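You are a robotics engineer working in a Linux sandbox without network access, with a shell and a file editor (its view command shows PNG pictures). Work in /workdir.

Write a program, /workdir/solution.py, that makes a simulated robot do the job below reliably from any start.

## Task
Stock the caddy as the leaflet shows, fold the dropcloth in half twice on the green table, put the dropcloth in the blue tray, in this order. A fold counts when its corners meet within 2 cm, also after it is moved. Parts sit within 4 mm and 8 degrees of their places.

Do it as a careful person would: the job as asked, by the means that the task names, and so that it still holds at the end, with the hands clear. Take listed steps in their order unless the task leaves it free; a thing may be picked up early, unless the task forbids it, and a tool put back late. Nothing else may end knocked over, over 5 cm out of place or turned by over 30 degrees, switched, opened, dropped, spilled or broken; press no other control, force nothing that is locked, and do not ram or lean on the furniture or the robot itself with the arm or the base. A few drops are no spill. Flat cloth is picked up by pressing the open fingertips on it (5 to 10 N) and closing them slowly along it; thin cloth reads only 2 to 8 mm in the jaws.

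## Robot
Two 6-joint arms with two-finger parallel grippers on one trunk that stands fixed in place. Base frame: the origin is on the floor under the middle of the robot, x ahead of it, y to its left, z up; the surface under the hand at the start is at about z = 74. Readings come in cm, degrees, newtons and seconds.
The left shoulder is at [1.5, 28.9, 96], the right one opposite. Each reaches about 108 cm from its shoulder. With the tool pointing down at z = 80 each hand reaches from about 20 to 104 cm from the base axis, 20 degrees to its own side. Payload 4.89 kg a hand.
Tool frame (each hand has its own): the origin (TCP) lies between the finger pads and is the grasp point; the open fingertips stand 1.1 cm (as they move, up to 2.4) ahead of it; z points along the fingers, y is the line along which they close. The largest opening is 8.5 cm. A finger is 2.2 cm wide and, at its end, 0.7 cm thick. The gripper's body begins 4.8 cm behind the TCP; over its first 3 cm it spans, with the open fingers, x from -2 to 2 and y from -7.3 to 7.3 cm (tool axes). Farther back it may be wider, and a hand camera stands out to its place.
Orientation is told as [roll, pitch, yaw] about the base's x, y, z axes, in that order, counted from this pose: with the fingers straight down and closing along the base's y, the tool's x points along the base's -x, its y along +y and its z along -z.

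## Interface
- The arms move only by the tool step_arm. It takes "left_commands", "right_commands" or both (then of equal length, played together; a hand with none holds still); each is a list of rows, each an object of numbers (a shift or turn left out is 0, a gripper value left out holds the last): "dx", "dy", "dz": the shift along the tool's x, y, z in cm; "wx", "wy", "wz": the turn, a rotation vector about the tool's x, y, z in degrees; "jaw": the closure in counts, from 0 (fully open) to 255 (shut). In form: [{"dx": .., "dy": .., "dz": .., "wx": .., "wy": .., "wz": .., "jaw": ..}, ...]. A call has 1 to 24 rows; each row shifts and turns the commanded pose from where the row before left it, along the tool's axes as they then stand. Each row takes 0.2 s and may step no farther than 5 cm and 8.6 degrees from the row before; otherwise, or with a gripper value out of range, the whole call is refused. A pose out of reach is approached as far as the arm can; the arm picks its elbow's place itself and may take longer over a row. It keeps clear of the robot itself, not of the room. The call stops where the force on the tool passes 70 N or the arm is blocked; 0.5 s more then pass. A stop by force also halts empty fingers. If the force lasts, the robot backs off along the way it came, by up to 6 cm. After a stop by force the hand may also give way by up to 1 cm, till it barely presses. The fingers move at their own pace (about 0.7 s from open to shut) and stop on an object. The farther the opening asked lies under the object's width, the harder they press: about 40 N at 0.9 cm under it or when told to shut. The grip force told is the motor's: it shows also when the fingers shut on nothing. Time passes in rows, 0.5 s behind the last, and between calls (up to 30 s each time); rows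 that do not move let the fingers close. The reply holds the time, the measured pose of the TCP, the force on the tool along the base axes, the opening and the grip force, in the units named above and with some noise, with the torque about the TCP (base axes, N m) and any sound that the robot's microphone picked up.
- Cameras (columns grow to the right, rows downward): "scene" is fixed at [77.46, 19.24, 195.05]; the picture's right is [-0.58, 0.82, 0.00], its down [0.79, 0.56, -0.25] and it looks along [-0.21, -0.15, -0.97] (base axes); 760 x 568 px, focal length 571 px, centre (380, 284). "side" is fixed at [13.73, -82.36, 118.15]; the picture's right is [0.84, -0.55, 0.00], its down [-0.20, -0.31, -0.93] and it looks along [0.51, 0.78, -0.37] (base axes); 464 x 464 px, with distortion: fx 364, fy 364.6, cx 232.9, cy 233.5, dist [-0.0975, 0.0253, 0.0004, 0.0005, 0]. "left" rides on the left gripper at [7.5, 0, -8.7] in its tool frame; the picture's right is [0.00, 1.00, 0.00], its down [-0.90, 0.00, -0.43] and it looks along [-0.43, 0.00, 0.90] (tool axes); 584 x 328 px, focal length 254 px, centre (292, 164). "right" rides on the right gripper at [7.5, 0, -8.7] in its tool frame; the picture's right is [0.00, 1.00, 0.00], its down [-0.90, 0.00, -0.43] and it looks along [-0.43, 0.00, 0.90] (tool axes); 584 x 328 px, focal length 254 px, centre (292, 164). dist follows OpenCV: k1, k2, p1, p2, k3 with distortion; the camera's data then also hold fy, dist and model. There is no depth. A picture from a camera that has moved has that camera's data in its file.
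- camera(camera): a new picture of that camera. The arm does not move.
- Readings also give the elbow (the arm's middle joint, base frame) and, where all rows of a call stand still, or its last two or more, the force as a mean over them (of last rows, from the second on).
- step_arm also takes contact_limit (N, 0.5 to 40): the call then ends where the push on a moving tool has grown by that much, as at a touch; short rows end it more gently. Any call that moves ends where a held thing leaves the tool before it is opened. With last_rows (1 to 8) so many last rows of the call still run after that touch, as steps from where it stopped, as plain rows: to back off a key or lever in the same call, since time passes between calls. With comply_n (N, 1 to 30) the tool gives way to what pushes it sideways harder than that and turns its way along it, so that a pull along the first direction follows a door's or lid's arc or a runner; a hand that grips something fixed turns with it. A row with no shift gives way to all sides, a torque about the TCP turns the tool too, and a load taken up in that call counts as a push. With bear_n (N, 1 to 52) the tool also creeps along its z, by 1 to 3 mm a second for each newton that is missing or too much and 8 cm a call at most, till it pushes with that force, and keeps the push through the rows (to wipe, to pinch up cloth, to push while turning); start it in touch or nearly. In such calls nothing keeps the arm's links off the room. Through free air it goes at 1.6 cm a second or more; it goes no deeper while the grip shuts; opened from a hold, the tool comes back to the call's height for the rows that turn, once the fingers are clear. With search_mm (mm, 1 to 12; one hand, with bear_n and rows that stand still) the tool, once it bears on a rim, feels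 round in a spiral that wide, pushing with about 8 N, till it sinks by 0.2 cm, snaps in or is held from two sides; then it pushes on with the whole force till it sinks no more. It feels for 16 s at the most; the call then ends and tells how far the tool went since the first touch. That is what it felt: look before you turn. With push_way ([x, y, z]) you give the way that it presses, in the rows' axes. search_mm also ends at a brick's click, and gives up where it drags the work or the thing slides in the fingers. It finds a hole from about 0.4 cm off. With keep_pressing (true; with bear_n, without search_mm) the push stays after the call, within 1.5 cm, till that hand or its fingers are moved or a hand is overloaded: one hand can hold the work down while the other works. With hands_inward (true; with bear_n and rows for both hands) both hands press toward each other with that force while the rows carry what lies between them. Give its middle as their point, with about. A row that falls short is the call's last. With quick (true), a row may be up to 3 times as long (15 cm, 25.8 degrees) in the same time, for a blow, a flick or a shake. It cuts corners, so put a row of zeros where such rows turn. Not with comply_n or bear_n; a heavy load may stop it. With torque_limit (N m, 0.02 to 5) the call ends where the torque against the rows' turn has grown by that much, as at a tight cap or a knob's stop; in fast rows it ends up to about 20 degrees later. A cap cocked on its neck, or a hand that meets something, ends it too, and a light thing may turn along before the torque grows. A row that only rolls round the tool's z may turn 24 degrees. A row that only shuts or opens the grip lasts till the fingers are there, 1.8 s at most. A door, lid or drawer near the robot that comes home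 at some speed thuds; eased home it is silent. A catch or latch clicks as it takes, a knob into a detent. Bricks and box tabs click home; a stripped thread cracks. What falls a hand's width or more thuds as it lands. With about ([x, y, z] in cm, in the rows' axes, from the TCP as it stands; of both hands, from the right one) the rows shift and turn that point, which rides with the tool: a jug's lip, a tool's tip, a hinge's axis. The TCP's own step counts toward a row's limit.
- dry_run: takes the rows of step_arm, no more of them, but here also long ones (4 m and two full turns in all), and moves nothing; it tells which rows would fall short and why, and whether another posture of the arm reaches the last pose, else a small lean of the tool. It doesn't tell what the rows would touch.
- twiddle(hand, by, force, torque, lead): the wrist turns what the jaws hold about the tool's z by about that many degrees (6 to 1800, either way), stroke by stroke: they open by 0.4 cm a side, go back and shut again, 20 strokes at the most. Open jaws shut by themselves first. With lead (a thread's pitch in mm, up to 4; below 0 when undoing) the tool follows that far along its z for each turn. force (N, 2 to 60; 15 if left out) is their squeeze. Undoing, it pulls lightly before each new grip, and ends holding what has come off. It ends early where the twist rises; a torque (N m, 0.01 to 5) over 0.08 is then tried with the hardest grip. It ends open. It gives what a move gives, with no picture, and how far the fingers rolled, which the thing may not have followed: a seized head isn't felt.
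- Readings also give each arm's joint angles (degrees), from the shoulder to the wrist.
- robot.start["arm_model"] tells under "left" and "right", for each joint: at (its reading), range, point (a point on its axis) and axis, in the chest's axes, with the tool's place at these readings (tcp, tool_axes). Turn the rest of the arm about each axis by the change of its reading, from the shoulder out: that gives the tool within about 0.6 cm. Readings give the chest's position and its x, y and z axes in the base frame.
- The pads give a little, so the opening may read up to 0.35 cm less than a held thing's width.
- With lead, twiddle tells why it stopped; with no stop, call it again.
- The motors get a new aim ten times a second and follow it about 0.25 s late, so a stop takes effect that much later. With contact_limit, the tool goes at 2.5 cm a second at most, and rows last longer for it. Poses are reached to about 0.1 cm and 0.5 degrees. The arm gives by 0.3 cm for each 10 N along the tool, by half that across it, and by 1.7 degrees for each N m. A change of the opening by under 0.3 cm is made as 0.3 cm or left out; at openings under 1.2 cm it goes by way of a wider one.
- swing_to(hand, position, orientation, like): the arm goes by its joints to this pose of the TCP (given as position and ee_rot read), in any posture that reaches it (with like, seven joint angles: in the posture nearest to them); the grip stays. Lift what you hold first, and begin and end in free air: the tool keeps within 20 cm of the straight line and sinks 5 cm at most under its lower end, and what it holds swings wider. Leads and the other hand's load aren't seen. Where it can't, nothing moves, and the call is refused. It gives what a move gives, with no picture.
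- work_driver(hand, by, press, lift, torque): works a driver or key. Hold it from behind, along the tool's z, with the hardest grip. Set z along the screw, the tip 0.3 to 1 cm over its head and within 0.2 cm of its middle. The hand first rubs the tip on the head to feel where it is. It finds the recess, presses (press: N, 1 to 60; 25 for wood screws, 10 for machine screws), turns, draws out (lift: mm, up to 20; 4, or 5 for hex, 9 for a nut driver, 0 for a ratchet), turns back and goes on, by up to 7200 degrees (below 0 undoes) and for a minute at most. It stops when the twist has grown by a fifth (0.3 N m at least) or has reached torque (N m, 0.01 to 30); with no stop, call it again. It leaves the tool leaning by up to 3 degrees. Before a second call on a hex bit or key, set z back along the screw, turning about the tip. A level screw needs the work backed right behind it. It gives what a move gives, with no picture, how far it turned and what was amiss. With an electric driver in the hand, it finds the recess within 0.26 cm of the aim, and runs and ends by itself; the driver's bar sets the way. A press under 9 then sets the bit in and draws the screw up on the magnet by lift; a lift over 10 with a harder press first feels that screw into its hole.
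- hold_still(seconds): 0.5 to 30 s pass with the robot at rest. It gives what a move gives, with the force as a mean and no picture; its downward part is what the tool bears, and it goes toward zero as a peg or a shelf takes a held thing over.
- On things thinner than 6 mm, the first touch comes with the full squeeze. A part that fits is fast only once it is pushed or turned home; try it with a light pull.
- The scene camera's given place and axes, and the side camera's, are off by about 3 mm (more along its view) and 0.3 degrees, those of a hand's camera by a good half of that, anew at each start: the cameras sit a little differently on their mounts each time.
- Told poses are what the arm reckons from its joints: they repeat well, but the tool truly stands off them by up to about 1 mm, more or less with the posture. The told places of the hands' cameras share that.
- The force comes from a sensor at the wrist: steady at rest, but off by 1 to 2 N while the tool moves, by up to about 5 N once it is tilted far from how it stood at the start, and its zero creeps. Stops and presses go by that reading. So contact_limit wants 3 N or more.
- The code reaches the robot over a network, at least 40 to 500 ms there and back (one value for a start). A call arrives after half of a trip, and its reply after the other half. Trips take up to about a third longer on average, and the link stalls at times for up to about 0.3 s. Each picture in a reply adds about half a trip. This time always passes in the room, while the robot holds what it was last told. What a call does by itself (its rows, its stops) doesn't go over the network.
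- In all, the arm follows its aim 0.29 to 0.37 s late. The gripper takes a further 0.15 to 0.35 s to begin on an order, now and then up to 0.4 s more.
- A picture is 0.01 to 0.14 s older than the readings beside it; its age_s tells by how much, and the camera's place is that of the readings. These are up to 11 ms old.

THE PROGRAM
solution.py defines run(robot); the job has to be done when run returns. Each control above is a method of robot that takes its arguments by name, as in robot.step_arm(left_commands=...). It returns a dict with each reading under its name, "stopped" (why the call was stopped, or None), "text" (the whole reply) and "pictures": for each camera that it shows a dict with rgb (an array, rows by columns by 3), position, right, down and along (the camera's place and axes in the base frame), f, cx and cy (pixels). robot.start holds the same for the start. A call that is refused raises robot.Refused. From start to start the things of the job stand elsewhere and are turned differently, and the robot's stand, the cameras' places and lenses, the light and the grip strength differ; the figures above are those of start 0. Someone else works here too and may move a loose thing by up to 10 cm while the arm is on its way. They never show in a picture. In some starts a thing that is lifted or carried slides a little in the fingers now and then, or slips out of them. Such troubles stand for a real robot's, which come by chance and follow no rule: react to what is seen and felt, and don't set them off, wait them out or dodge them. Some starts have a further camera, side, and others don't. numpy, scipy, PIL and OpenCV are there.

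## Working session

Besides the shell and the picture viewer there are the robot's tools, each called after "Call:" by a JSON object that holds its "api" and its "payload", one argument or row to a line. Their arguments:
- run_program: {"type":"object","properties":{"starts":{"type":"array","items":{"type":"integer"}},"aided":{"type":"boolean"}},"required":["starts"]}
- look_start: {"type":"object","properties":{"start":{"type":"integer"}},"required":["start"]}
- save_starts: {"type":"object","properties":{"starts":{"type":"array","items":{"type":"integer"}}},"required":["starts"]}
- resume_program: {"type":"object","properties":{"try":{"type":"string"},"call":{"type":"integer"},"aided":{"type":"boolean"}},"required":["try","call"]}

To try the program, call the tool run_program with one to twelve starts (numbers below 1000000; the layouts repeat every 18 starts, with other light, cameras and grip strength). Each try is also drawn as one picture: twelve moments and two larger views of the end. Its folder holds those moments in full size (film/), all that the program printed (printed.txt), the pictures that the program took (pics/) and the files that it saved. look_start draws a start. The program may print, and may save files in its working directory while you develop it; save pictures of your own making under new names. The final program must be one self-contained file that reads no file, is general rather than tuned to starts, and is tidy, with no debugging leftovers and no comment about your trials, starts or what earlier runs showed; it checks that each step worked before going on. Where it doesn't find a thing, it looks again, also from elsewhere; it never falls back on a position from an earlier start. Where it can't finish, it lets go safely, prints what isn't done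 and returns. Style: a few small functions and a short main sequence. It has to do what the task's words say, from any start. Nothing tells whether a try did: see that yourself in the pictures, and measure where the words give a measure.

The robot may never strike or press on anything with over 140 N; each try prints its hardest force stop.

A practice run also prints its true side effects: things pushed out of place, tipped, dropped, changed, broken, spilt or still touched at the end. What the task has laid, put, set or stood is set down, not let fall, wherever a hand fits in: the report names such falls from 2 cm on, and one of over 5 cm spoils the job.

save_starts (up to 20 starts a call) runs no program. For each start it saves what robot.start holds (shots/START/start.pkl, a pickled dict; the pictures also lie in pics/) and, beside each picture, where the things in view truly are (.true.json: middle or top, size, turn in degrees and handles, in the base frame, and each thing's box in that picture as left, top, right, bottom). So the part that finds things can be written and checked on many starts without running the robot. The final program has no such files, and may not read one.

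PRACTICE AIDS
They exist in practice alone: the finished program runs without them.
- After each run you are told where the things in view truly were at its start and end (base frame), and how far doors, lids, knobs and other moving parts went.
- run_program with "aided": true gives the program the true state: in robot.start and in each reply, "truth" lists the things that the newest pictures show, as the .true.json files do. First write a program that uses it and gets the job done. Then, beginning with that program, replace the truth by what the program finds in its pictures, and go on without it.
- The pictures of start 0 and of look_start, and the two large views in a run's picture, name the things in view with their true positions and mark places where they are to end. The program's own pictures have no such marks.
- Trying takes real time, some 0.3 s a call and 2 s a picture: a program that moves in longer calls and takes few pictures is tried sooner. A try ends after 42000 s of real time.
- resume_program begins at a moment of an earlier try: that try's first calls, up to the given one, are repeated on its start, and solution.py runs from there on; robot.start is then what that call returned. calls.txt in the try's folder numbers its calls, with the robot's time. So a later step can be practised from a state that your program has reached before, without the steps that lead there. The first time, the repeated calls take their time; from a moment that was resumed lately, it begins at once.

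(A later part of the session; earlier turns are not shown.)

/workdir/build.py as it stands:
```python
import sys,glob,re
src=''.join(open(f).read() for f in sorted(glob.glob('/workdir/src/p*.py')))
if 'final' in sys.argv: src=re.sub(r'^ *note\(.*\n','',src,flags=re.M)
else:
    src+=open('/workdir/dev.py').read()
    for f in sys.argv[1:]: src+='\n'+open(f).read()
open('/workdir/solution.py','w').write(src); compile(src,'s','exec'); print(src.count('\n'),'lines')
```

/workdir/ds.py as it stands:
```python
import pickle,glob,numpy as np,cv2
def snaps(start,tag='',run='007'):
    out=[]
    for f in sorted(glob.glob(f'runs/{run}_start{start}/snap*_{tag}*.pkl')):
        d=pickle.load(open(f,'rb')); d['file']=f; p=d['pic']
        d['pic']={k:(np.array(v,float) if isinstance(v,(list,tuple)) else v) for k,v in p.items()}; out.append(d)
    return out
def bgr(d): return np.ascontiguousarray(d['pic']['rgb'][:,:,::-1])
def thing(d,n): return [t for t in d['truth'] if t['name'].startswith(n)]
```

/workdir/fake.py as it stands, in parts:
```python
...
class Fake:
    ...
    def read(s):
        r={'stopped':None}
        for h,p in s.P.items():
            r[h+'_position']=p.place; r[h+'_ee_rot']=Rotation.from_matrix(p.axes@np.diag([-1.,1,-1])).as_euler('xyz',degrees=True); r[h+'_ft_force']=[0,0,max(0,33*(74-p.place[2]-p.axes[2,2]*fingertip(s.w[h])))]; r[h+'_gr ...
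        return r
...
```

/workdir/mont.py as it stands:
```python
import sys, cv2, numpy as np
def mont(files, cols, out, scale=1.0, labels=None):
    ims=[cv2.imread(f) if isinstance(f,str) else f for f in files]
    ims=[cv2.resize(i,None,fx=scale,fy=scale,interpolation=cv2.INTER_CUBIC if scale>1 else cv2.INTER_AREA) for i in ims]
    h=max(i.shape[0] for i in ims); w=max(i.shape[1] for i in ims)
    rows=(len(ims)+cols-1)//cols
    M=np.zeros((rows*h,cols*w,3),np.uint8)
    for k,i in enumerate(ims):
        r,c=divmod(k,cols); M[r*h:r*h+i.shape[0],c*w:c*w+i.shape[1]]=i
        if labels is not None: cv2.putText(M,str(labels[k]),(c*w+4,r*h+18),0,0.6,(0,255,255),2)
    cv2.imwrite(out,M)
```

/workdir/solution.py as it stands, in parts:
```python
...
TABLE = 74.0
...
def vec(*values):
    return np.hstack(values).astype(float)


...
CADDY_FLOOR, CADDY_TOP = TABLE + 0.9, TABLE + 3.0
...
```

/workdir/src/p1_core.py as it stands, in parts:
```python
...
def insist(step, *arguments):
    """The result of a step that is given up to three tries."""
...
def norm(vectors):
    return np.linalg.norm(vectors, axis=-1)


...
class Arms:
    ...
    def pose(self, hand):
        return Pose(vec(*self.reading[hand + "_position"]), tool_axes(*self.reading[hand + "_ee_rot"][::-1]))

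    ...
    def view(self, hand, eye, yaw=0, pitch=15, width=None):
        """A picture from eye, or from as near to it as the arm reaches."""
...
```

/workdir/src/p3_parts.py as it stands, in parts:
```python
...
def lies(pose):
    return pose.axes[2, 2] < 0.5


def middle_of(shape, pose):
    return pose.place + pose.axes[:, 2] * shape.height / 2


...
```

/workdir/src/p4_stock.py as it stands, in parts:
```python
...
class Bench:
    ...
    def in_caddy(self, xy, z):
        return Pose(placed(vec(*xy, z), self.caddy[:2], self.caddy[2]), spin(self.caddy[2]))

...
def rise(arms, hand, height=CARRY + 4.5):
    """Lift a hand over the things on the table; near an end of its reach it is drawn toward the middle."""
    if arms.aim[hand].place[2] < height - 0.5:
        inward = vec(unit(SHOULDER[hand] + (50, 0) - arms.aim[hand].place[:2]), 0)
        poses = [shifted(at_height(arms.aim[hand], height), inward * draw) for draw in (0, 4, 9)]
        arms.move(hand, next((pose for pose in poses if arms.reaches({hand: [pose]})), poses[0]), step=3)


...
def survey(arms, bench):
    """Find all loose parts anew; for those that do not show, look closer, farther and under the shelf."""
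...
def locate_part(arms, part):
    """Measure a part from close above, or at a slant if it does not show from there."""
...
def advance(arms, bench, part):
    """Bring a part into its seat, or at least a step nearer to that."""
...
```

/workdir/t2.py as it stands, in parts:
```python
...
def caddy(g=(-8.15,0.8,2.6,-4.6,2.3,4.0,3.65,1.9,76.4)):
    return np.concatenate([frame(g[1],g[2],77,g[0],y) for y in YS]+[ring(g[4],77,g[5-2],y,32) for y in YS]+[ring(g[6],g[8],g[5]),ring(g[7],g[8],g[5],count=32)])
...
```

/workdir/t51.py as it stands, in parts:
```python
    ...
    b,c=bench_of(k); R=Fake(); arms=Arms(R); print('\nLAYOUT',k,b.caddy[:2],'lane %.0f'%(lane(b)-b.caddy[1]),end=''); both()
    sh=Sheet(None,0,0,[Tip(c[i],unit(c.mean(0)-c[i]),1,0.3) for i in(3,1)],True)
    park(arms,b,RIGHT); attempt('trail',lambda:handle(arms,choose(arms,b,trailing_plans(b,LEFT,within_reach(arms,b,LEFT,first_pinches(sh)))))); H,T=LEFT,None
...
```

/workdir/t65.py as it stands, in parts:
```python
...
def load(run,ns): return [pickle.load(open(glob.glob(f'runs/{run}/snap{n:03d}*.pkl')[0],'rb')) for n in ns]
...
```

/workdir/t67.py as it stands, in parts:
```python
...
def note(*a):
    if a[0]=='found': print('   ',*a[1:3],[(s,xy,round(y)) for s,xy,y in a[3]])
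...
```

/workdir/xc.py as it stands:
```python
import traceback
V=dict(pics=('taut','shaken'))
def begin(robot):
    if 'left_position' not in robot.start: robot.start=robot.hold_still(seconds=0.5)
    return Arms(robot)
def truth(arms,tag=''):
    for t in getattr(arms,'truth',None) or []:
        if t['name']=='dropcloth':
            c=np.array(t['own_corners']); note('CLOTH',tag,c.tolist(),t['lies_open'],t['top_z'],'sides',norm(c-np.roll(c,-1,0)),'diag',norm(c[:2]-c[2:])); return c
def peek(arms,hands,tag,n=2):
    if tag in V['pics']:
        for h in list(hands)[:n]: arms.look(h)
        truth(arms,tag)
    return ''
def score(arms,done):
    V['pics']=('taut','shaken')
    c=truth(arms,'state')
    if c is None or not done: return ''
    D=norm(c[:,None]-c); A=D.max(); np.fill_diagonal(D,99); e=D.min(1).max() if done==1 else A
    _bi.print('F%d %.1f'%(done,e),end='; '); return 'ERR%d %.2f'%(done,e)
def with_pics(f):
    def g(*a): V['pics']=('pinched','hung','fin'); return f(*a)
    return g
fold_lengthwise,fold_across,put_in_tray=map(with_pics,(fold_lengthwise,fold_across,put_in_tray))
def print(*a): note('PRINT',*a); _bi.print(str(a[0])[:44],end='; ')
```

```bash
cd /workdir; sed -i 's/sh=Sheet(None,0,0,\[Tip/sh=Sheet(c[:0],0,0,[Tip/' t51.py; (python3 t51.py fold 0 1 2 3 4 5 6 7 8 2>&1 | cut -c1-330 > /tmp/a.txt) & python3 t51.py fold 9 10 11 12 13 14 15 16 17 2>&1 | cut -c1-330 > /tmp/b.txt; wait; cat /tmp/a.txt /tmp/b.txt
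```

```text
LAYOUT 0 [ 44. -28.] lane 38  trail (0) cpu0;  diagl[0,0] (0) cpu0;  shortr[-90,0] (0) cpu1; hem [[7.0, 80.0], [10.0, 46.0]]  F1 (0) cpu0;  F2 (0) cpu1;  carry (0) cpu0;
LAYOUT 1 [ 54. -23.] lane 41  trail (0) cpu0;  diagl[0,0] (0) cpu0;  shortr[-90,0] (0) cpu0; hem [[9.0, 89.0], [7.0, 54.0]]  F1 (0) cpu0;  F2 (0) cpu1;  carry (0) cpu0;
LAYOUT 2 [ 34. -23.] lane 39  trail (0) cpu0;  diagl[0,0] (0) cpu0;  shortr[-90,0] (0) cpu1; hem [[7.0, 74.0], [16.0, 40.0]]  F1 (0) cpu0;  F2 (0) cpu1;  carry (0) cpu0;
LAYOUT 3 [ 39. -33.] lane 38  trail (0) cpu0;  diagl[0,0] (0) cpu0;  shortr[-90,0] (0) cpu1; hem [[2.0, 73.0], [2.0, 38.0]]  F1 (0) cpu0;  F2 (0) cpu1;  carry (0) cpu0;
LAYOUT 4 [ 39. -28.] lane 41  trail (0) cpu0;  diagl[0,0] (0) cpu0;  shortr[-90,0] (0) cpu0; hem [[11.0, 85.0], [11.0, 50.0]]  F1 (0) cpu0;  F2 (0) cpu1;  carry (0) cpu0;
LAYOUT 5 [ 39. -38.] lane 41  trail (0) cpu0;  diagl[0,0] (0) cpu0;  shortr[-90,0] (0) cpu0; hem [[11.0, 85.0], [11.0, 50.0]]  F1 (0) cpu0;  F2 (0) cpu1;  carry (0) cpu0;
LAYOUT 6 [ 54. -33.] lane 40  trail (0) cpu0;  diagl[0,0] (0) cpu0;  shortr[-90,0] (0) cpu0; hem [[7.0, 84.0], [9.0, 49.0]]  F1 (0) cpu0;  F2 (0) cpu0;  carry (0) cpu0;
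LAYOUT 7 [ 39. -33.] lane 40  trail (0) cpu0;  diagl[0,0] (0) cpu0;  shortr[-90,0] (0) cpu0; hem [[11.0, 85.0], [11.0, 50.0]]  F1 (0) cpu0;  F2 (0) cpu0;  carry (0) cpu0;
LAYOUT 8 [ 49. -33.] lane 41  trail (0) cpu0;  diagl[0,0] (0) cpu0;  shortr[-90,0] (0) cpu0; hem [[8.0, 86.0], [8.0, 51.0]]  F1 (0) cpu0;  F2 (0) cpu0;  carry (0) cpu0;

LAYOUT 9 [ 49. -38.] lane 39  trail (0) cpu0;  diagl[0,0] (0) cpu0;  shortr[-90,0] (0) cpu1; hem [[7.0, 80.0], [10.0, 46.0]]  F1 (0) cpu0;  F2 (0) cpu1;  carry (0) cpu0;
LAYOUT 10 [ 54. -38.] lane 37  trail (0) cpu0;  diagl[0,0] (0) cpu0;  shortr[-90,0] (0) cpu1; hem [[5.0, 78.0], [12.0, 44.0]]  F1 (0) cpu0;  F2 (0) cpu1;  carry (0) cpu0;
LAYOUT 11 [ 44. -33.] lane 41  trail (0) cpu0;  diagl[0,0] (0) cpu0;  shortr[-90,0] (0) cpu0; hem [[8.0, 85.0], [8.0, 50.0]]  F1 (0) cpu0;  F2 (0) cpu0;  carry (0) cpu0;
LAYOUT 12 [ 54. -48.] lane 41  trail (0) cpu0;  diagl[0,0] (0) cpu0;  shortr[-90,0] (0) cpu0; hem [[8.0, 86.0], [8.0, 51.0]]  F1 (0) cpu0;  F2 (0) cpu0;  carry (0) cpu0;
LAYOUT 13 [ 39. -48.] lane 41  trail (0) cpu0;  diagl[0,0] (0) cpu0;  shortr[-90,0] (0) cpu0; hem [[11.0, 85.0], [11.0, 50.0]]  F1 (0) cpu0;  F2 (8) cpu3;  carry (0) cpu0;
LAYOUT 14 [ 49. -33.] lane 41  trail (0) cpu0;  diagl[0,0] (0) cpu0;  shortr[-90,0] (0) cpu0; hem [[8.0, 86.0], [8.0, 51.0]]  F1 (0) cpu0;  F2 (0) cpu1;  carry (0) cpu0;
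LAYOUT 15 [ 39. -48.] lane 40  trail (0) cpu0;  diagl[0,0] (0) cpu0;  shortr[-90,0] (0) cpu0; hem [[11.0, 85.0], [11.0, 50.0]]  F1 (0) cpu0;  F2 (8) cpu3;  carry (0) cpu0;
LAYOUT 16 [ 44. -38.] lane 41  trail (0) cpu0;  diagl[0,0] (0) cpu0;  shortr[-90,0] (0) cpu0; hem [[8.0, 85.0], [8.0, 50.0]]  F1 (0) cpu0;  F2 (0) cpu0;  carry (0) cpu0;
LAYOUT 17 [ 44. -33.] lane 41  trail (0) cpu0;  diagl[0,0] (0) cpu0;  shortr[-90,0] (0) cpu0; hem [[8.0, 85.0], [8.0, 50.0]]  F1 (0) cpu0;  F2 (0) cpu0;  carry (0) cpu0;
```

```bash
cd /workdir; for r in 027_start130 027_start140 014_start53; do echo == $r; n=$(grep -n "^PRINT" runs/$r/log.txt | head -1 | cut -d: -f1); sed -n "$((n-2)),$((n+4))p" runs/$r/log.txt | cut -c1-170; done; grep -n " 10[0-9]\.[0-9] s" runs/027_start130/calls.txt | head -8; grep " 11[5-9]\.[0-9] s" runs/027_start140/calls.txt; grep " 21[2-8]\.[0-9] s" runs/014_start53/calls.txt; cat t65.py | head -30
```

```text
== 027_start130
  > pick_up r 8 [65.21, -37.62, 96.79] [-0.2, 0.0, 0.1] F [0.5, -0.2, -0.3] w 3.44 33.9 t 98.3 513 
  > set_aside r 8 [64.09, -31.94, 85.33] [-0.2, 0.2, 1.2] F [0.0, -0.5, 0.1] w 2.84 0.1 t 100.8 521 stopped in row 8 (right hand): the held thing left the tool; the comma
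PRINT sanding block: stopped in row 8 (right hand): the held thing left the tool; the commanded pose is now the measured one
  > survey_views r 3 [64.09, -31.87, 92.52] [-0.2, 0.1, 1.2] F [0.2, -0.2, 0.1] w 2.84 0.0 t 102.3 525 
  > survey_views r 5 [45.55, -23.94, 101.27] [0.0, 17.7, 0.2] F [-0.2, -0.2, -0.1] w 1.55 0.1 t 104.2 531 
  snap 13 survey_views r
  > survey_views r 5 [48.04, -2.94, 103.57] [0.1, 14.9, 0.1] F [-0.5, -1.1, 0.2] w 1.55 0.0 t 106.4 537 
== 027_start140
  > pick_up r 1 [81.47, -20.42, 78.87] [0.2, -0.2, 0.2] F [-0.4, 0.0, -0.5] w 2.61 0.1 t 114.1 584 
  > pick_up r 9 [81.39, -20.41, 90.45] [0.2, -0.2, 0.2] F [-0.4, 0.3, -0.7] w 2.61 0.1 t 117.1 591 
PRINT tape roll: the fingers did not get hold of it
  > survey_views r 1 [81.38, -20.42, 92.47] [0.2, -0.2, 0.2] F [-0.2, -0.1, -0.5] w 2.61 0.0 t 118.7 596 
  > survey_views r 7 [55.2, -29.1, 101.16] [0.0, 17.5, 0.2] F [0.3, -0.6, -0.8] w 1.49 0.1 t 121.6 603 
  snap 16 survey_views r
  > survey_views r 5 [57.92, -7.99, 103.52] [-0.3, 15.4, -0.2] F [-0.9, -0.8, -1.1] w 1.49 0.1 t 124.3 611 
== 014_start53
  > pick_up r 8 [62.18, -37.14, 93.75] [-0.1, 0.1, 0.0] F [0.4, 0.2, -1.2] w 4.47 18.8 t 210.6 639 
  > insert r 7 [47.34, -28.21, 93.85] [0.2, 0.0, 0.4] F [-0.2, -0.4, 0.2] w 3.57 0.0 t 212.9 646 stopped in row 5 (right hand): the held thing left the tool; the commande
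PRINT sample pot: stopped in row 5 (right hand): the held thing left the tool; the commanded pose is now the measured one
  > survey_views r 3 [50.41, -28.91, 101.39] [0.0, 17.8, 0.0] F [0.9, -0.2, 0.7] w 1.53 0.0 t 214.9 650 
  snap 32 survey_views r
  > survey_views r 5 [52.91, -7.86, 103.53] [-0.4, 15.2, 0.0] F [0.9, -0.4, 0.1] w 1.53 0.0 t 217.7 657 
  snap 33 survey_views r
62:62 100.8 s step_arm
63:63 100.9 s dry_run
64:64 101.0 s dry_run
65:65 102.3 s step_arm
66:66 102.4 s dry_run
67:67 102.5 s dry_run
68:68 104.2 s step_arm
69:69 104.3 s camera
79 117.1 s step_arm
80 117.4 s dry_run
81 117.6 s dry_run
82 118.7 s step_arm
83 119.0 s dry_run
84 119.2 s dry_run
181 212.9 s step_arm
182 213.2 s dry_run
183 213.4 s dry_run
184 214.9 s step_arm
185 215.2 s camera
186 215.5 s dry_run
187 215.7 s dry_run
188 217.7 s step_arm
189 217.9 s camera
190 218.2 s dry_run
191 218.4 s dry_run
exec(open('dv.py').read())
def load(run,ns): return [pickle.load(open(glob.glob(f'runs/{run}/snap{n:03d}*.pkl')[0],'rb')) for n in ns]
def setup(run):
    l=[x for x in open(f'runs/{run}/log.txt') if x.startswith('bench')][0]; import re
    c,a,b=[vec(*map(float,m.split())) for m in re.findall(r'\[([^\]]*)\]',l)]
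    err=load(run,[12])[0]['err']
    return Bench(c,c[:2]+a,c[:2]+b,leaflet_parts(patch_tints(P(load(run,[4])[0],err),c))),err
if __name__=='__main__':
    run='016_start69'; bench,err=setup(run); pics=[P(d,err) for d in load(run,range(18,23))]; part=bench.parts[2]
    low, high = bench.corner + (2.6, -1), vec(bench.shelf[0] + 2, bench.caddy[1] + 45)
    for k,(s,xy,yaw) in enumerate(best_matches(pics,(low+high)/2,(high-low)/2,0.2,BOTTLE.top+(0,0,TABLE),(0,),200)):
        if norm(xy-(46.2,-30.7))<1.5 or k in(0,69): print(k,s,xy)
    spots=spread_out(Pose(vec(46.2,-30.7,TABLE),np.eye(3)),BOTTLE.spots[:,0])
    for p in pics:
        if p.shows(spots).any(): c=np.median(p.colours(spots),0); print(c,tint(c),part.tint,norm((tint(c)-part.tint)/BOTTLE.tolerance))
```

```bash
cd /workdir; cat > x8.py <<'E'
def run(robot):
    arms=begin(robot)
    try:
        rise(arms,RIGHT)
        global find_parts
        fp=find_parts; find_parts=lambda *a:None
        bench=insist(study_bench,arms); find_parts=fp
        pic=arms.view(RIGHT,vec(bench.caddy[:2]+(-5,0),TABLE+34),0,20)
        for p in bench.parts:
            seat=bench.in_caddy(p.seat,CADDY_FLOOR).place
            p.seated=any(p.name.split()[-1] in t['name'] and 'centre' in t and norm(vec(*t['centre'][:2])-seat[:2])<0.7 for t in arms.truth)
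        survey(arms,bench)
        todo=[p for p in bench.parts if not p.seated and (p.pose is None or lies(p.pose) or p.pose.place[0]>bench.shelf[0]-3)]
        _bi.print([p.seated for p in bench.parts],[(p.name,p.pose and middle_of(p.shape,p.pose).round(1)) for p in todo])
        for part in todo[:1]:
            for _ in range(5):
                try:
                    if not part.seated: advance(arms,bench,part)
                except Setback as e:
                    print(f"{part.name}: {e}"); insist(recover,arms,bench)
            _bi.print(part.name,part.seated)
    except Exception as e: note('EXC',traceback.format_exc()); _bi.print('EXC',repr(e)[:90])
E
python3 build.py xc.py x8.py
```

```text
1828 lines
```

Call:
{"api": "resume_program", "payload": {
  "try": "027_start130",
  "call": 65,
  "aided": true
}}

```text
start 130: the program ran to its end; ended at 246 s after 111 calls; force stops 0; side effects: none; picture: runs/033_start130/film.png
truly, at the start (base frame, cm): sage sample pot middle [55.9, -41.2, 76.9], turned 38.0 degrees; brick sample pot middle [55.1, -27.1, 76.9], turned -128.0 degrees; slate sample pot middle [45.4, -47.2, 76.9], turned -136.0 degrees; trim sample pot middle [50.7, -0.5, 77.0], turned 97.0 degrees; mini roller sleeve middle [53.3, -18.8, 79.0], turned 82.0 degrees; mini roller sleeve middle [65.1, -37.8, 79.0], turned 99.0 degrees; painter tape roll middle [69.2, -6.0, 75.8], turned 137.0 degrees; wall filler bottle middle [71.3, -24.0, 79.0], turned -5.0 degrees; sanding block middle [72.5, -36.1, 77.3], turned -26.0 degrees; dropcloth middle [54.5, 12.5, 76.6], its own corners [[50.1, 16.3, 74.1], [51.8, 0.8, 74.0], [51.4, 13.8, 81.2], [55.1, 27.3, 74.1]], 15% lying open; green table top [60.5, 15.0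, 74.0], turned -90.0 degrees; blue tray top [52.3, 53.8, 74.4], turned -92.0 degrees; leaflet middle [85.6, -24.9, 97.3], turned -90.0 degrees; paint caddy middle [39.0, -28.0, 77.0], turned -90.0 degrees
truly, at the end (base frame, cm): sage sample pot middle [55.9, -41.2, 76.9], turned 38.0 degrees; brick sample pot middle [55.1, -27.1, 76.9], turned -128.0 degrees; slate sample pot middle [45.4, -47.2, 76.9], turned -136.0 degrees; trim sample pot middle [50.7, -0.5, 77.0], turned 97.0 degrees; mini roller sleeve middle [53.3, -18.8, 79.0], turned 82.0 degrees; mini roller sleeve middle [70.0, -28.7, 75.7], turned 118.0 degrees; painter tape roll middle [69.2, -6.0, 75.8], turned 137.0 degrees; wall filler bottle middle [71.3, -24.0, 79.0], turned -5.0 degrees; sanding block middle [42.8, -38.1, 78.2], turned -90.0 degrees; dropcloth middle [54.5, 12.5, 76.6], its own corners [[50.1, 16.3, 74.1], [51.8, 0.8, 74.0], [51.4, 13.8, 81.2], [55.1, 27.3, 74.1]], 15% lying open; green table top [60.5, 15.0, 74.0], turned -90.0 degrees; blue tray top [52.3, 53.8, 74.4], turned -92.0 degrees; paint caddy middle [39.0, -28.0, 77.0], turned -90.0 degrees; blue tray middle [52.3, 53.8, 76.0], turned -92.0 degrees; leaflet middle [85.6, -24.9, 97.3], turned -90.0 degrees
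[False, False, False, False, False, False, False, False, False] [('sanding block', array([ 72.8, -36.3,  77.3])), ('roller sleeve', array([ 70.1, -28.7,  75.7]))]
sanding block True
```

Call:
{"api": "resume_program", "payload": {
  "try": "027_start140",
  "call": 82,
  "aided": true
}}

```text
start 140: the program ran to its end; ended at 472 s after 207 calls; force stops 0; side effects: none; picture: runs/034_start140/film.png
truly, at the start (base frame, cm): sage sample pot middle [64.0, -36.5, 76.9], turned -168.0 degrees; brick sample pot middle [69.7, -6.3, 76.9], turned 107.0 degrees; slate sample pot middle [68.5, -46.7, 76.9], turned -114.0 degrees; trim sample pot middle [50.6, -4.1, 77.0], turned -57.0 degrees; mini roller sleeve middle [72.7, -22.3, 79.0], turned -166.0 degrees; mini roller sleeve middle [73.0, -34.4, 79.0], turned 19.0 degrees; painter tape roll middle [81.6, -24.8, 75.8], turned 88.0 degrees; wall filler bottle middle [80.6, -37.6, 79.0], turned 49.0 degrees; sanding block middle [81.3, -48.2, 77.3], turned 130.0 degrees; dropcloth middle [56.6, 7.1, 76.5], its own corners [[51.0, 8.2, 74.1], [57.1, -4.2, 74.1], [58.3, 15.6, 80.3], [53.5, 22.3, 74.1]], 18% lying open; green table top [70.5, 10.0, 74.0], turned -90.0 degrees; blue tray top [61.6, 54.1, 74.4], turned -95.0 degrees; paint caddy middle [49.0, -33.0, 77.0], turned -90.0 degrees; leaflet middle [95.2, -30.0, 97.3], turned -90.0 degrees
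truly, at the end (base frame, cm): sage sample pot middle [64.0, -36.5, 76.9], turned -168.0 degrees; brick sample pot middle [69.7, -6.3, 76.9], turned 107.0 degrees; slate sample pot middle [68.5, -46.7, 76.9], turned -114.0 degrees; trim sample pot middle [50.6, -4.1, 77.0], turned -57.0 degrees; mini roller sleeve middle [72.7, -22.3, 79.0], turned -166.0 degrees; mini roller sleeve middle [74.0, -35.0, 79.0], turned 16.0 degrees; painter tape roll middle [86.5, -31.2, 75.8], turned 88.0 degrees; wall filler bottle middle [64.0, -15.1, 79.0], turned 48.0 degrees; sanding block middle [52.7, -43.0, 78.2], turned 90.0 degrees; dropcloth middle [56.6, 7.1, 76.5], its own corners [[51.0, 8.2, 74.1], [57.1, -4.2, 74.1], [58.3, 15.6, 80.3], [53.5, 22.3, 74.1]], 18% lying open; green table top [70.5, 10.0, 74.0], turned -90.0 degrees; blue tray top [61.6, 54.1, 74.4], turned -95.0 degrees; leaflet middle [95.2, -30.0, 97.3], turned -90.0 degrees; paint caddy middle [49.0, -33.0, 77.0], turned -90.0 degrees; blue tray middle [61.6, 54.1, 76.0], turned -95.0 degrees
[True, False, False, False, False, False, False, False, False] [('tape roll', array([ 86.5, -31.1,  75.8]))]
tape roll False
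```

```bash
cd /workdir; grep -v "snap\|^found\|survey\|study_bench" runs/034_start140/log.txt | cut -c1-210 | head -70; sed -i 's/for part in todo\[:1\]/for part in sorted(todo,key=lambda p:not(p.pose and lies(p.pose)))[:1]/' x8.py; python3 build.py xc.py x8.py
```

```text
caddy found 0.75 [ 48.86 -33.13  -0.04] 0.90
calibrated [ 48.87 -32.96   0.09   0.15  -0.08  -0.32  -0.15  -0.01  -0.15] 0.92
bench [ 48.87 -32.96   0.09] [-13.4 -19.9] [35.87  3.15]
  > run r 7 [47.84, -32.93, 97.13] [-0.2, 19.8, 0.0] F [0.4, -0.7, -0.2] w 1.49 0.0 t 154.3 449 
caddy [ 48.88 -32.95   0.08] 0.93
  > locate_part r 4 [86.0, -30.94, 91.82] [-0.1, 0.1, 0.0] F [-0.8, -0.6, -0.1] w 2.61 0.1 t 201.1 631 
  > locate_part r 1 [85.98, -31.05, 92.41] [-0.1, -0.1, 0.0] F [-0.3, 0.0, -1.0] w 2.61 0.1 t 231.4 734 
  > locate_part r 2 [80.02, -37.71, 91.66] [0.0, -0.2, 0.0] F [0.3, -1.0, -0.4] w 4.88 0.1 t 233.4 739 
grasp filler bottle 1.78 [ 80.41 -37.55  81.54] [ 0.  0. -1.] -0.00 [0.  0.  0.4]
  > pick_up r 1 [80.42, -37.71, 90.14] [-0.1, -0.1, 0.0] F [-0.9, -0.3, 0.3] w 4.88 0.0 t 235.6 746 
  > pick_up r 20 [80.46, -37.69, 81.47] [-0.1, -0.1, 0.0] F [-0.1, -0.2, 0.5] w 4.88 0.1 t 240.7 763 
before closing [0.09 0.05 0.  ] 0.68
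  > pick_up r 1 [80.46, -37.69, 81.51] [-0.1, -0.1, 0.0] F [-0.3, -0.6, 2.8] w 3.46 23.6 t 243.9 778 
  > pick_up r 8 [80.45, -37.7, 95.46] [-0.1, -0.1, 0.0] F [-0.3, 0.2, -2.1] w 3.46 23.7 t 246.7 793 
  > set_aside r 16 [63.97, -15.08, 83.8] [0.0, -0.2, 0.0] F [-0.6, -0.4, -1.2] w 3.46 23.9 t 251.4 813 
  > set_aside r 9 [63.88, -15.03, 81.48] [-0.1, -0.1, -0.5] F [-0.4, -0.3, 0.6] w 3.46 23.4 t 254.6 827 stopped in row 9 (right hand): the force on the tool changed by as much as was asked; the commanded pose n
  > let_go r 1 [63.88, -15.03, 81.48] [-0.1, -0.1, -0.5] F [-0.3, -0.2, 0.6] w 4.29 0.0 t 256.7 835 
  > let_go r 6 [63.84, -15.01, 92.48] [-0.1, -0.2, -0.5] F [-0.9, 0.1, -0.3] w 4.29 0.1 t 259.0 843 
  > locate_part r 7 [85.97, -31.1, 91.73] [0.1, 0.2, 0.0] F [-0.9, -0.8, 0.2] w 2.61 0.0 t 261.9 851 
  > locate_part r 1 [85.99, -31.13, 92.57] [0.0, 0.0, 0.0] F [-0.8, -0.1, -0.1] w 2.61 0.0 t 286.4 953 
  > locate_part r 4 [72.46, -34.27, 91.67] [0.1, -0.1, 0.0] F [-0.1, 0.1, -0.1] w 4.88 0.1 t 288.6 961 
grasp roller sleeve 4.16 [ 72.91 -34.38  82.74] [ 0.  0. -1.] -0.00 [0.  0.  0.4]
  > pick_up r 1 [72.96, -34.3, 90.14] [0.0, 0.1, 0.0] F [-0.3, -0.2, -0.4] w 4.88 0.0 t 290.8 968 
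  > pick_up r 18 [72.93, -34.35, 82.71] [0.0, 0.1, 0.0] F [-0.4, 0.0, -0.3] w 4.88 0.0 t 295.5 985 
before closing [ 0.01  0.   -0.  ] 0.92
  > pick_up r 1 [72.93, -34.35, 82.73] [0.1, 0.0, 0.0] F [-0.2, 0.2, -0.2] w 3.43 23.1 t 298.2 995 
  > pick_up r 8 [72.94, -34.35, 96.79] [0.1, 0.1, 0.0] F [-0.1, 0.0, -0.5] w 3.43 22.8 t 300.9 1010 
  > set_aside r 7 [73.9, -34.87, 85.29] [0.0, 0.0, -0.5] F [-0.6, -0.4, 0.1] w 3.43 22.4 t 303.9 1026 
  > set_aside r 10 [73.92, -34.9, 82.72] [0.1, 0.0, -0.5] F [-0.6, -0.8, 0.9] w 3.43 23.1 t 307.4 1044 stopped in row 10 (right hand): the force on the tool changed by as much as was asked; the commanded pose n
  > let_go r 1 [73.91, -34.9, 82.72] [0.1, 0.0, -0.5] F [-0.8, -0.1, 0.6] w 4.32 0.0 t 308.8 1050 
  > let_go r 6 [73.91, -34.91, 92.46] [0.1, 0.0, -0.5] F [-0.7, 0.1, -0.3] w 4.32 0.1 t 311.2 1059 
  > locate_part r 3 [85.97, -31.12, 91.66] [-0.2, 0.0, 0.0] F [-0.6, -0.2, 0.3] w 2.64 0.1 t 313.4 1065 
  > locate_part r 1 [85.97, -31.13, 92.48] [-0.2, -0.2, 0.0] F [-0.6, 0.1, 0.3] w 2.64 0.0 t 341.5 1192 
  > locate_part r 3 [73.45, -34.87, 91.66] [-0.2, -0.1, 0.0] F [-0.4, -0.2, -0.2] w 4.92 0.0 t 344.4 1203 
grasp roller sleeve 4.71 [ 73.91 -34.91  82.74] [ 0.  0. -1.] -0.00 [0.  0.  0.4]
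  > pick_up r 1 [73.89, -34.94, 90.17] [-0.2, -0.1, 0.0] F [-0.6, 0.2, -0.4] w 4.92 0.0 t 347.6 1216 
  > pick_up r 18 [73.92, -34.92, 82.73] [-0.2, -0.2, 0.0] F [-0.2, 0.2, 0.5] w 4.92 0.2 t 352.4 1233 
before closing [ 0.04  0.01 -0.  ] 0.90
  > pick_up r 1 [73.91, -34.92, 82.72] [-0.2, -0.1, 0.0] F [-0.2, 0.0, 0.7] w 3.4 22.8 t 354.4 1243 
  > pick_up r 8 [73.86, -34.91, 96.73] [-0.2, -0.1, 0.0] F [-0.5, -0.1, -0.6] w 3.4 23.0 t 357.1 1259 
  > set_aside r 7 [73.85, -34.99, 85.16] [-0.2, -0.2, 0.0] F [-0.5, 0.6, 0.6] w 3.4 22.6 t 360.1 1274 
  > set_aside r 10 [73.88, -34.97, 82.73] [-0.2, -0.2, 0.0] F [0.2, -0.2, 1.2] w 3.4 22.4 t 363.4 1290 stopped in row 10 (right hand): the force on the tool changed by as much as was asked; the commanded pose n
  > let_go r 1 [73.87, -34.97, 82.73] [-0.2, -0.2, 0.0] F [0.0, 0.0, 0.9] w 4.32 0.2 t 365.1 1297 
  > let_go r 5 [73.87, -34.98, 92.55] [-0.2, -0.2, 0.0] F [-0.6, 0.1, -0.6] w 4.32 0.1 t 367.2 1304 
  > locate_part r 3 [85.96, -31.16, 91.66] [0.1, 0.3, -0.1] F [0.1, 0.2, 0.1] w 2.64 0.1 t 369.6 1313 
  > locate_part r 1 [85.97, -31.17, 92.45] [0.1, 0.2, -0.1] F [-0.6, 0.3, -0.2] w 2.64 0.0 t 398.8 1436 
  > locate_part r 3 [73.51, -34.91, 91.64] [0.1, 0.3, -0.1] F [-0.1, -0.2, 0.9] w 4.92 0.0 t 401.7 1445 
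grasp roller sleeve 4.78 [ 73.88 -34.98  82.74] [ 0.  0. -1.] -0.00 [0.  0.  0.4]
  > pick_up r 1 [73.88, -34.97, 90.13] [0.1, 0.3, -0.1] F [-0.6, -0.3, 0.2] w 4.92 0.0 t 404.8 1454 
  > pick_up r 18 [73.84, -35.01, 82.69] [0.1, 0.3, -0.1] F [-0.1, 0.1, 0.7] w 4.92 0.0 t 409.5 1469 
before closing [ 0.03 -0.01 -0.  ] 0.90
  > pick_up r 1 [73.84, -35.01, 82.69] [0.1, 0.3, -0.1] F [-0.3, -0.4, 1.2] w 3.4 22.2 t 412.1 1480 
  > pick_up r 8 [73.89, -35.02, 96.77] [0.1, 0.3, -0.1] F [-0.4, -0.1, 0.7] w 3.4 22.2 t 414.8 1495 
  > set_aside r 7 [73.88, -34.97, 85.17] [0.1, 0.2, -1.6] F [-0.2, -0.6, 0.5] w 3.4 22.2 t 417.6 1509 
  > set_aside r 10 [73.85, -34.97, 82.7] [0.1, 0.2, -1.6] F [0.1, -0.4, 1.2] w 3.4 22.4 t 421.0 1527 stopped in row 10 (right hand): the force on the tool changed by as much as was asked; the commanded pose now
  > let_go r 1 [73.85, -34.97, 82.7] [0.1, 0.2, -1.6] F [-0.2, -0.4, 0.7] w 4.32 0.0 t 422.6 1534 
  > let_go r 5 [73.88, -34.99, 92.53] [0.1, 0.2, -1.6] F [0.5, -0.1, 0.2] w 4.32 0.0 t 424.8 1541 
  > locate_part r 3 [85.94, -31.15, 91.67] [0.2, 0.0, -0.1] F [0.1, -0.3, 0.2] w 2.61 0.1 t 427.4 1550 
  > locate_part r 1 [86.01, -31.18, 92.48] [0.2, 0.0, -0.1] F [-0.3, 0.4, 0.3] w 2.61 0.0 t 448.8 1635 
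  > locate_part r 3 [73.34, -34.96, 91.7] [0.2, -0.3, -0.1] F [-0.1, 0.3, 0.5] w 4.92 0.0 t 450.8 1641 
grasp roller sleeve 4.73 [ 73.9  -34.94  82.74] [ 0.  0. -1.] -0.00 [0.  0.  0.4]
  > pick_up r 1 [73.92, -34.92, 90.13] [0.2, 0.0, -0.1] F [-0.3, -0.5, 1.0] w 4.92 0.1 t 453.1 1649 
  > pick_up r 18 [73.91, -34.9, 82.75] [0.2, 0.0, -0.1] F [-0.6, 0.4, 0.1] w 4.92 0.0 t 457.8 1663 
before closing [-0.02 -0.03 -0.  ] 0.93
  > pick_up r 1 [73.9, -34.89, 82.75] [0.2, 0.0, -0.1] F [-0.4, 0.1, 0.5] w 3.4 22.3 t 459.9 1671 
  > pick_up r 8 [73.9, -34.9, 96.71] [0.2, 0.0, -0.1] F [0.1, -0.2, -0.3] w 3.4 23.2 t 462.6 1685 
  > set_aside r 7 [73.9, -34.97, 85.24] [0.2, -0.1, -0.1] F [-0.2, 0.0, 0.6] w 3.4 22.7 t 465.5 1699 
  > set_aside r 10 [73.87, -34.98, 82.75] [0.2, -0.1, -0.1] F [0.3, 0.5, 1.4] w 3.4 22.3 t 468.7 1715 stopped in row 10 (right hand): the force on the tool changed by as much as was asked; the commanded pose no
  > let_go r 1 [73.87, -34.98, 82.75] [0.2, 0.0, -0.1] F [0.0, 0.3, 0.7] w 4.32 0.1 t 470.3 1721 
  > let_go r 5 [73.89, -34.97, 92.47] [0.2, -0.1, -0.1] F [0.2, 0.4, 0.1] w 4.32 0.0 t 472.4 1727 
1828 lines
```

Call:
{"api": "resume_program", "payload": {
  "try": "027_start130",
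  "call": 65,
  "aided": true
}}

```text
start 130: the program ran to its end; ended at 230 s after 111 calls; force stops 0; side effects: none; picture: runs/035_start130/film.png
truly, at the start (base frame, cm): sage sample pot middle [55.9, -41.2, 76.9], turned 38.0 degrees; brick sample pot middle [55.1, -27.1, 76.9], turned -128.0 degrees; slate sample pot middle [45.4, -47.2, 76.9], turned -136.0 degrees; trim sample pot middle [50.7, -0.5, 77.0], turned 97.0 degrees; mini roller sleeve middle [53.3, -18.8, 79.0], turned 82.0 degrees; mini roller sleeve middle [65.1, -37.8, 79.0], turned 99.0 degrees; painter tape roll middle [69.2, -6.0, 75.8], turned 137.0 degrees; wall filler bottle middle [71.3, -24.0, 79.0], turned -5.0 degrees; sanding block middle [72.5, -36.1, 77.3], turned -26.0 degrees; dropcloth middle [54.5, 12.5, 76.6], its own corners [[50.1, 16.3, 74.1], [51.8, 0.8, 74.0], [51.4, 13.8, 81.2], [55.1, 27.3, 74.1]], 15% lying open; green table top [60.5, 15.0, 74.0], turned -90.0 degrees; blue tray top [52.3, 53.8, 74.4], turned -92.0 degrees; leaflet middle [85.6, -24.9, 97.3], turned -90.0 degrees; paint caddy middle [39.0, -28.0, 77.0], turned -90.0 degrees
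truly, at the end (base frame, cm): 
[False, False, False, False, False, False, False, False, False] [('sanding block', array([ 72.8, -36.2,  77.3])), ('roller sleeve', array([ 70.1, -28.7,  75.7]))]
roller sleeve True
```

```bash
cd /workdir; ls runs/034_start140/*.pkl | sed -n 14,24p; python3 - <<'E'
exec(open('dv.py').read())
fs=sorted(glob.glob('runs/034_start140/snap*survey.pkl'))[:2]+sorted(glob.glob('runs/034_start140/snap*locate_part.pkl'))[-2:-1]+sorted(glob.glob('runs/035_start130/snap*'))[-3:]
ims=[(np.clip(pickle.load(open(f,'rb'))['pic']['rgb'][:,:,::-1]/255,0,1)**0.6*255).astype(np.uint8) for f in fs]
print(fs)
while len(ims)%2: ims.append(ims[0]*0)
cv2.imwrite('v/a.png',np.vstack([np.hstack(ims[i:i+2]) for i in range(0,len(ims),2)]))
E
grep -v "snap\|^found\|survey\|study_bench" runs/035_start130/log.txt | cut -c1-170 | sed -n 5,40p
```

```text
runs/034_start140/snap014_survey_views.pkl
runs/034_start140/snap015_survey_views.pkl
runs/034_start140/snap016_locate_part.pkl
runs/034_start140/snap017_locate_part.pkl
runs/034_start140/snap018_pick_up.pkl
runs/034_start140/snap019_locate_part.pkl
runs/034_start140/snap020_locate_part.pkl
runs/034_start140/snap021_pick_up.pkl
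runs/034_start140/snap022_locate_part.pkl
runs/034_start140/snap023_locate_part.pkl
runs/034_start140/snap024_pick_up.pkl
['runs/034_start140/snap028_locate_part.pkl', 'runs/035_start130/snap019_pick_up.pkl', 'runs/035_start130/snap020_measure_held.pkl', 'runs/035_start130/snap021_advance.pkl']
caddy [ 39.09 -27.88  -0.09] 0.93
  > locate_part r 3 [69.54, -28.59, 91.73] [-0.1, 0.2, 0.0] F [0.4, -0.4, -0.1] w 4.96 0.1 t 171.4 314 
grasp roller sleeve 0.30 [ 68.96 -29.13  77.24] [ 0.51  0.27 -0.82] 28.08 [-1.54 -1.85  0.4 ]
  > pick_up r 6 [65.92, -30.68, 90.46] [0.1, -35.1, 28.0] F [1.7, 0.0, -0.1] w 4.96 0.1 t 176.7 332 
  > pick_up r 24 [67.06, -30.15, 80.33] [0.2, -35.1, 27.9] F [1.0, -0.4, 0.2] w 4.91 0.2 t 182.3 349 
  > pick_up r 9 [69.02, -29.07, 77.14] [0.3, -35.0, 27.8] F [0.9, -0.4, 0.5] w 4.91 0.1 t 184.8 357 
before closing [-0.15 -0.15  0.  ] 0.88
  > pick_up r 1 [69.02, -29.07, 77.13] [0.3, -35.0, 27.8] F [1.2, -0.5, 0.5] w 3.44 33.6 t 187.0 366 
  > pick_up r 11 [67.51, -30.9, 91.17] [0.2, -35.0, 27.8] F [1.2, -0.3, -0.6] w 3.44 34.1 t 190.0 381 
  > set_aside r 23 [64.57, -33.24, 82.67] [0.0, 55.0, -75.0] F [0.0, 0.1, 0.1] w 3.44 33.2 t 195.6 409 
  > set_aside r 10 [64.56, -33.25, 80.18] [0.1, 55.1, -74.9] F [-0.5, 0.8, 1.2] w 3.44 33.0 t 198.6 425 stopped in row 10 (right hand): the force on the tool changed by a
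  > let_go r 1 [64.56, -33.25, 80.18] [0.1, 55.0, -74.9] F [-0.6, 0.4, 0.3] w 4.33 0.0 t 199.9 430 
  > let_go r 6 [65.81, -37.97, 92.5] [0.1, 54.9, -75.0] F [0.1, -0.3, 0.2] w 4.33 0.0 t 202.1 438 
  > locate_part r 12 [63.61, -31.84, 91.73] [-0.1, 0.2, -0.1] F [-0.2, 0.1, -0.1] w 4.91 0.0 t 205.4 449 
grasp roller sleeve 3.79 [ 64.14 -31.76  82.74] [ 0.  0. -1.] -0.00 [0.  0.  0.4]
  > pick_up r 1 [64.09, -31.71, 90.19] [-0.1, 0.2, -0.2] F [-0.1, -0.1, 0.4] w 4.91 0.1 t 206.9 456 
  > pick_up r 18 [64.13, -31.72, 82.79] [0.0, 0.3, -0.2] F [0.4, -0.1, 0.4] w 4.91 0.1 t 211.3 471 
before closing [-0.03 -0.04 -0.  ] 0.92
  > pick_up r 1 [64.14, -31.73, 82.8] [0.0, 0.3, -0.2] F [-0.2, -0.5, 3.1] w 3.49 34.1 t 213.4 482 
  > pick_up r 8 [64.13, -31.73, 96.73] [0.0, 0.3, -0.2] F [-0.3, -0.7, -0.8] w 3.49 33.0 t 215.9 495 
  > insert r 9 [34.46, -18.03, 96.75] [0.0, 0.2, -0.2] F [0.6, -0.2, -0.3] w 3.44 31.5 t 218.7 509 
held [-0.04  0.04  0.16] [-0.16 -0.74 -0.  ] 0.92
caddy [ 39.01 -27.92  -0.21] 0.88
  > insert r 7 [40.07, -18.13, 89.69] [0.4, 0.6, -0.2] F [-0.1, -0.4, 0.3] w 3.44 32.5 t 221.2 524 
  > insert r 23 [40.09, -18.21, 83.69] [0.4, 0.7, -0.2] F [0.1, -0.7, 0.2] w 3.44 31.8 t 226.4 551 stopped in row 23 (right hand): the force on the tool changed by as muc
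insert roller sleeve [0. 0.] [-0.02  0.09  0.  ] 74.79
  > let_go r 1 [40.09, -18.2, 83.7] [0.1, 1.1, -0.2] F [-0.2, 0.2, 0.1] w 4.33 0.0 t 227.8 556 
  > let_go r 5 [40.08, -18.2, 92.51] [0.2, 1.1, -0.2] F [0.2, -0.3, -0.3] w 4.33 0.0 t 229.6 562 
seated? roller sleeve [-0.06 -0.03 -0.08] 0.98
```

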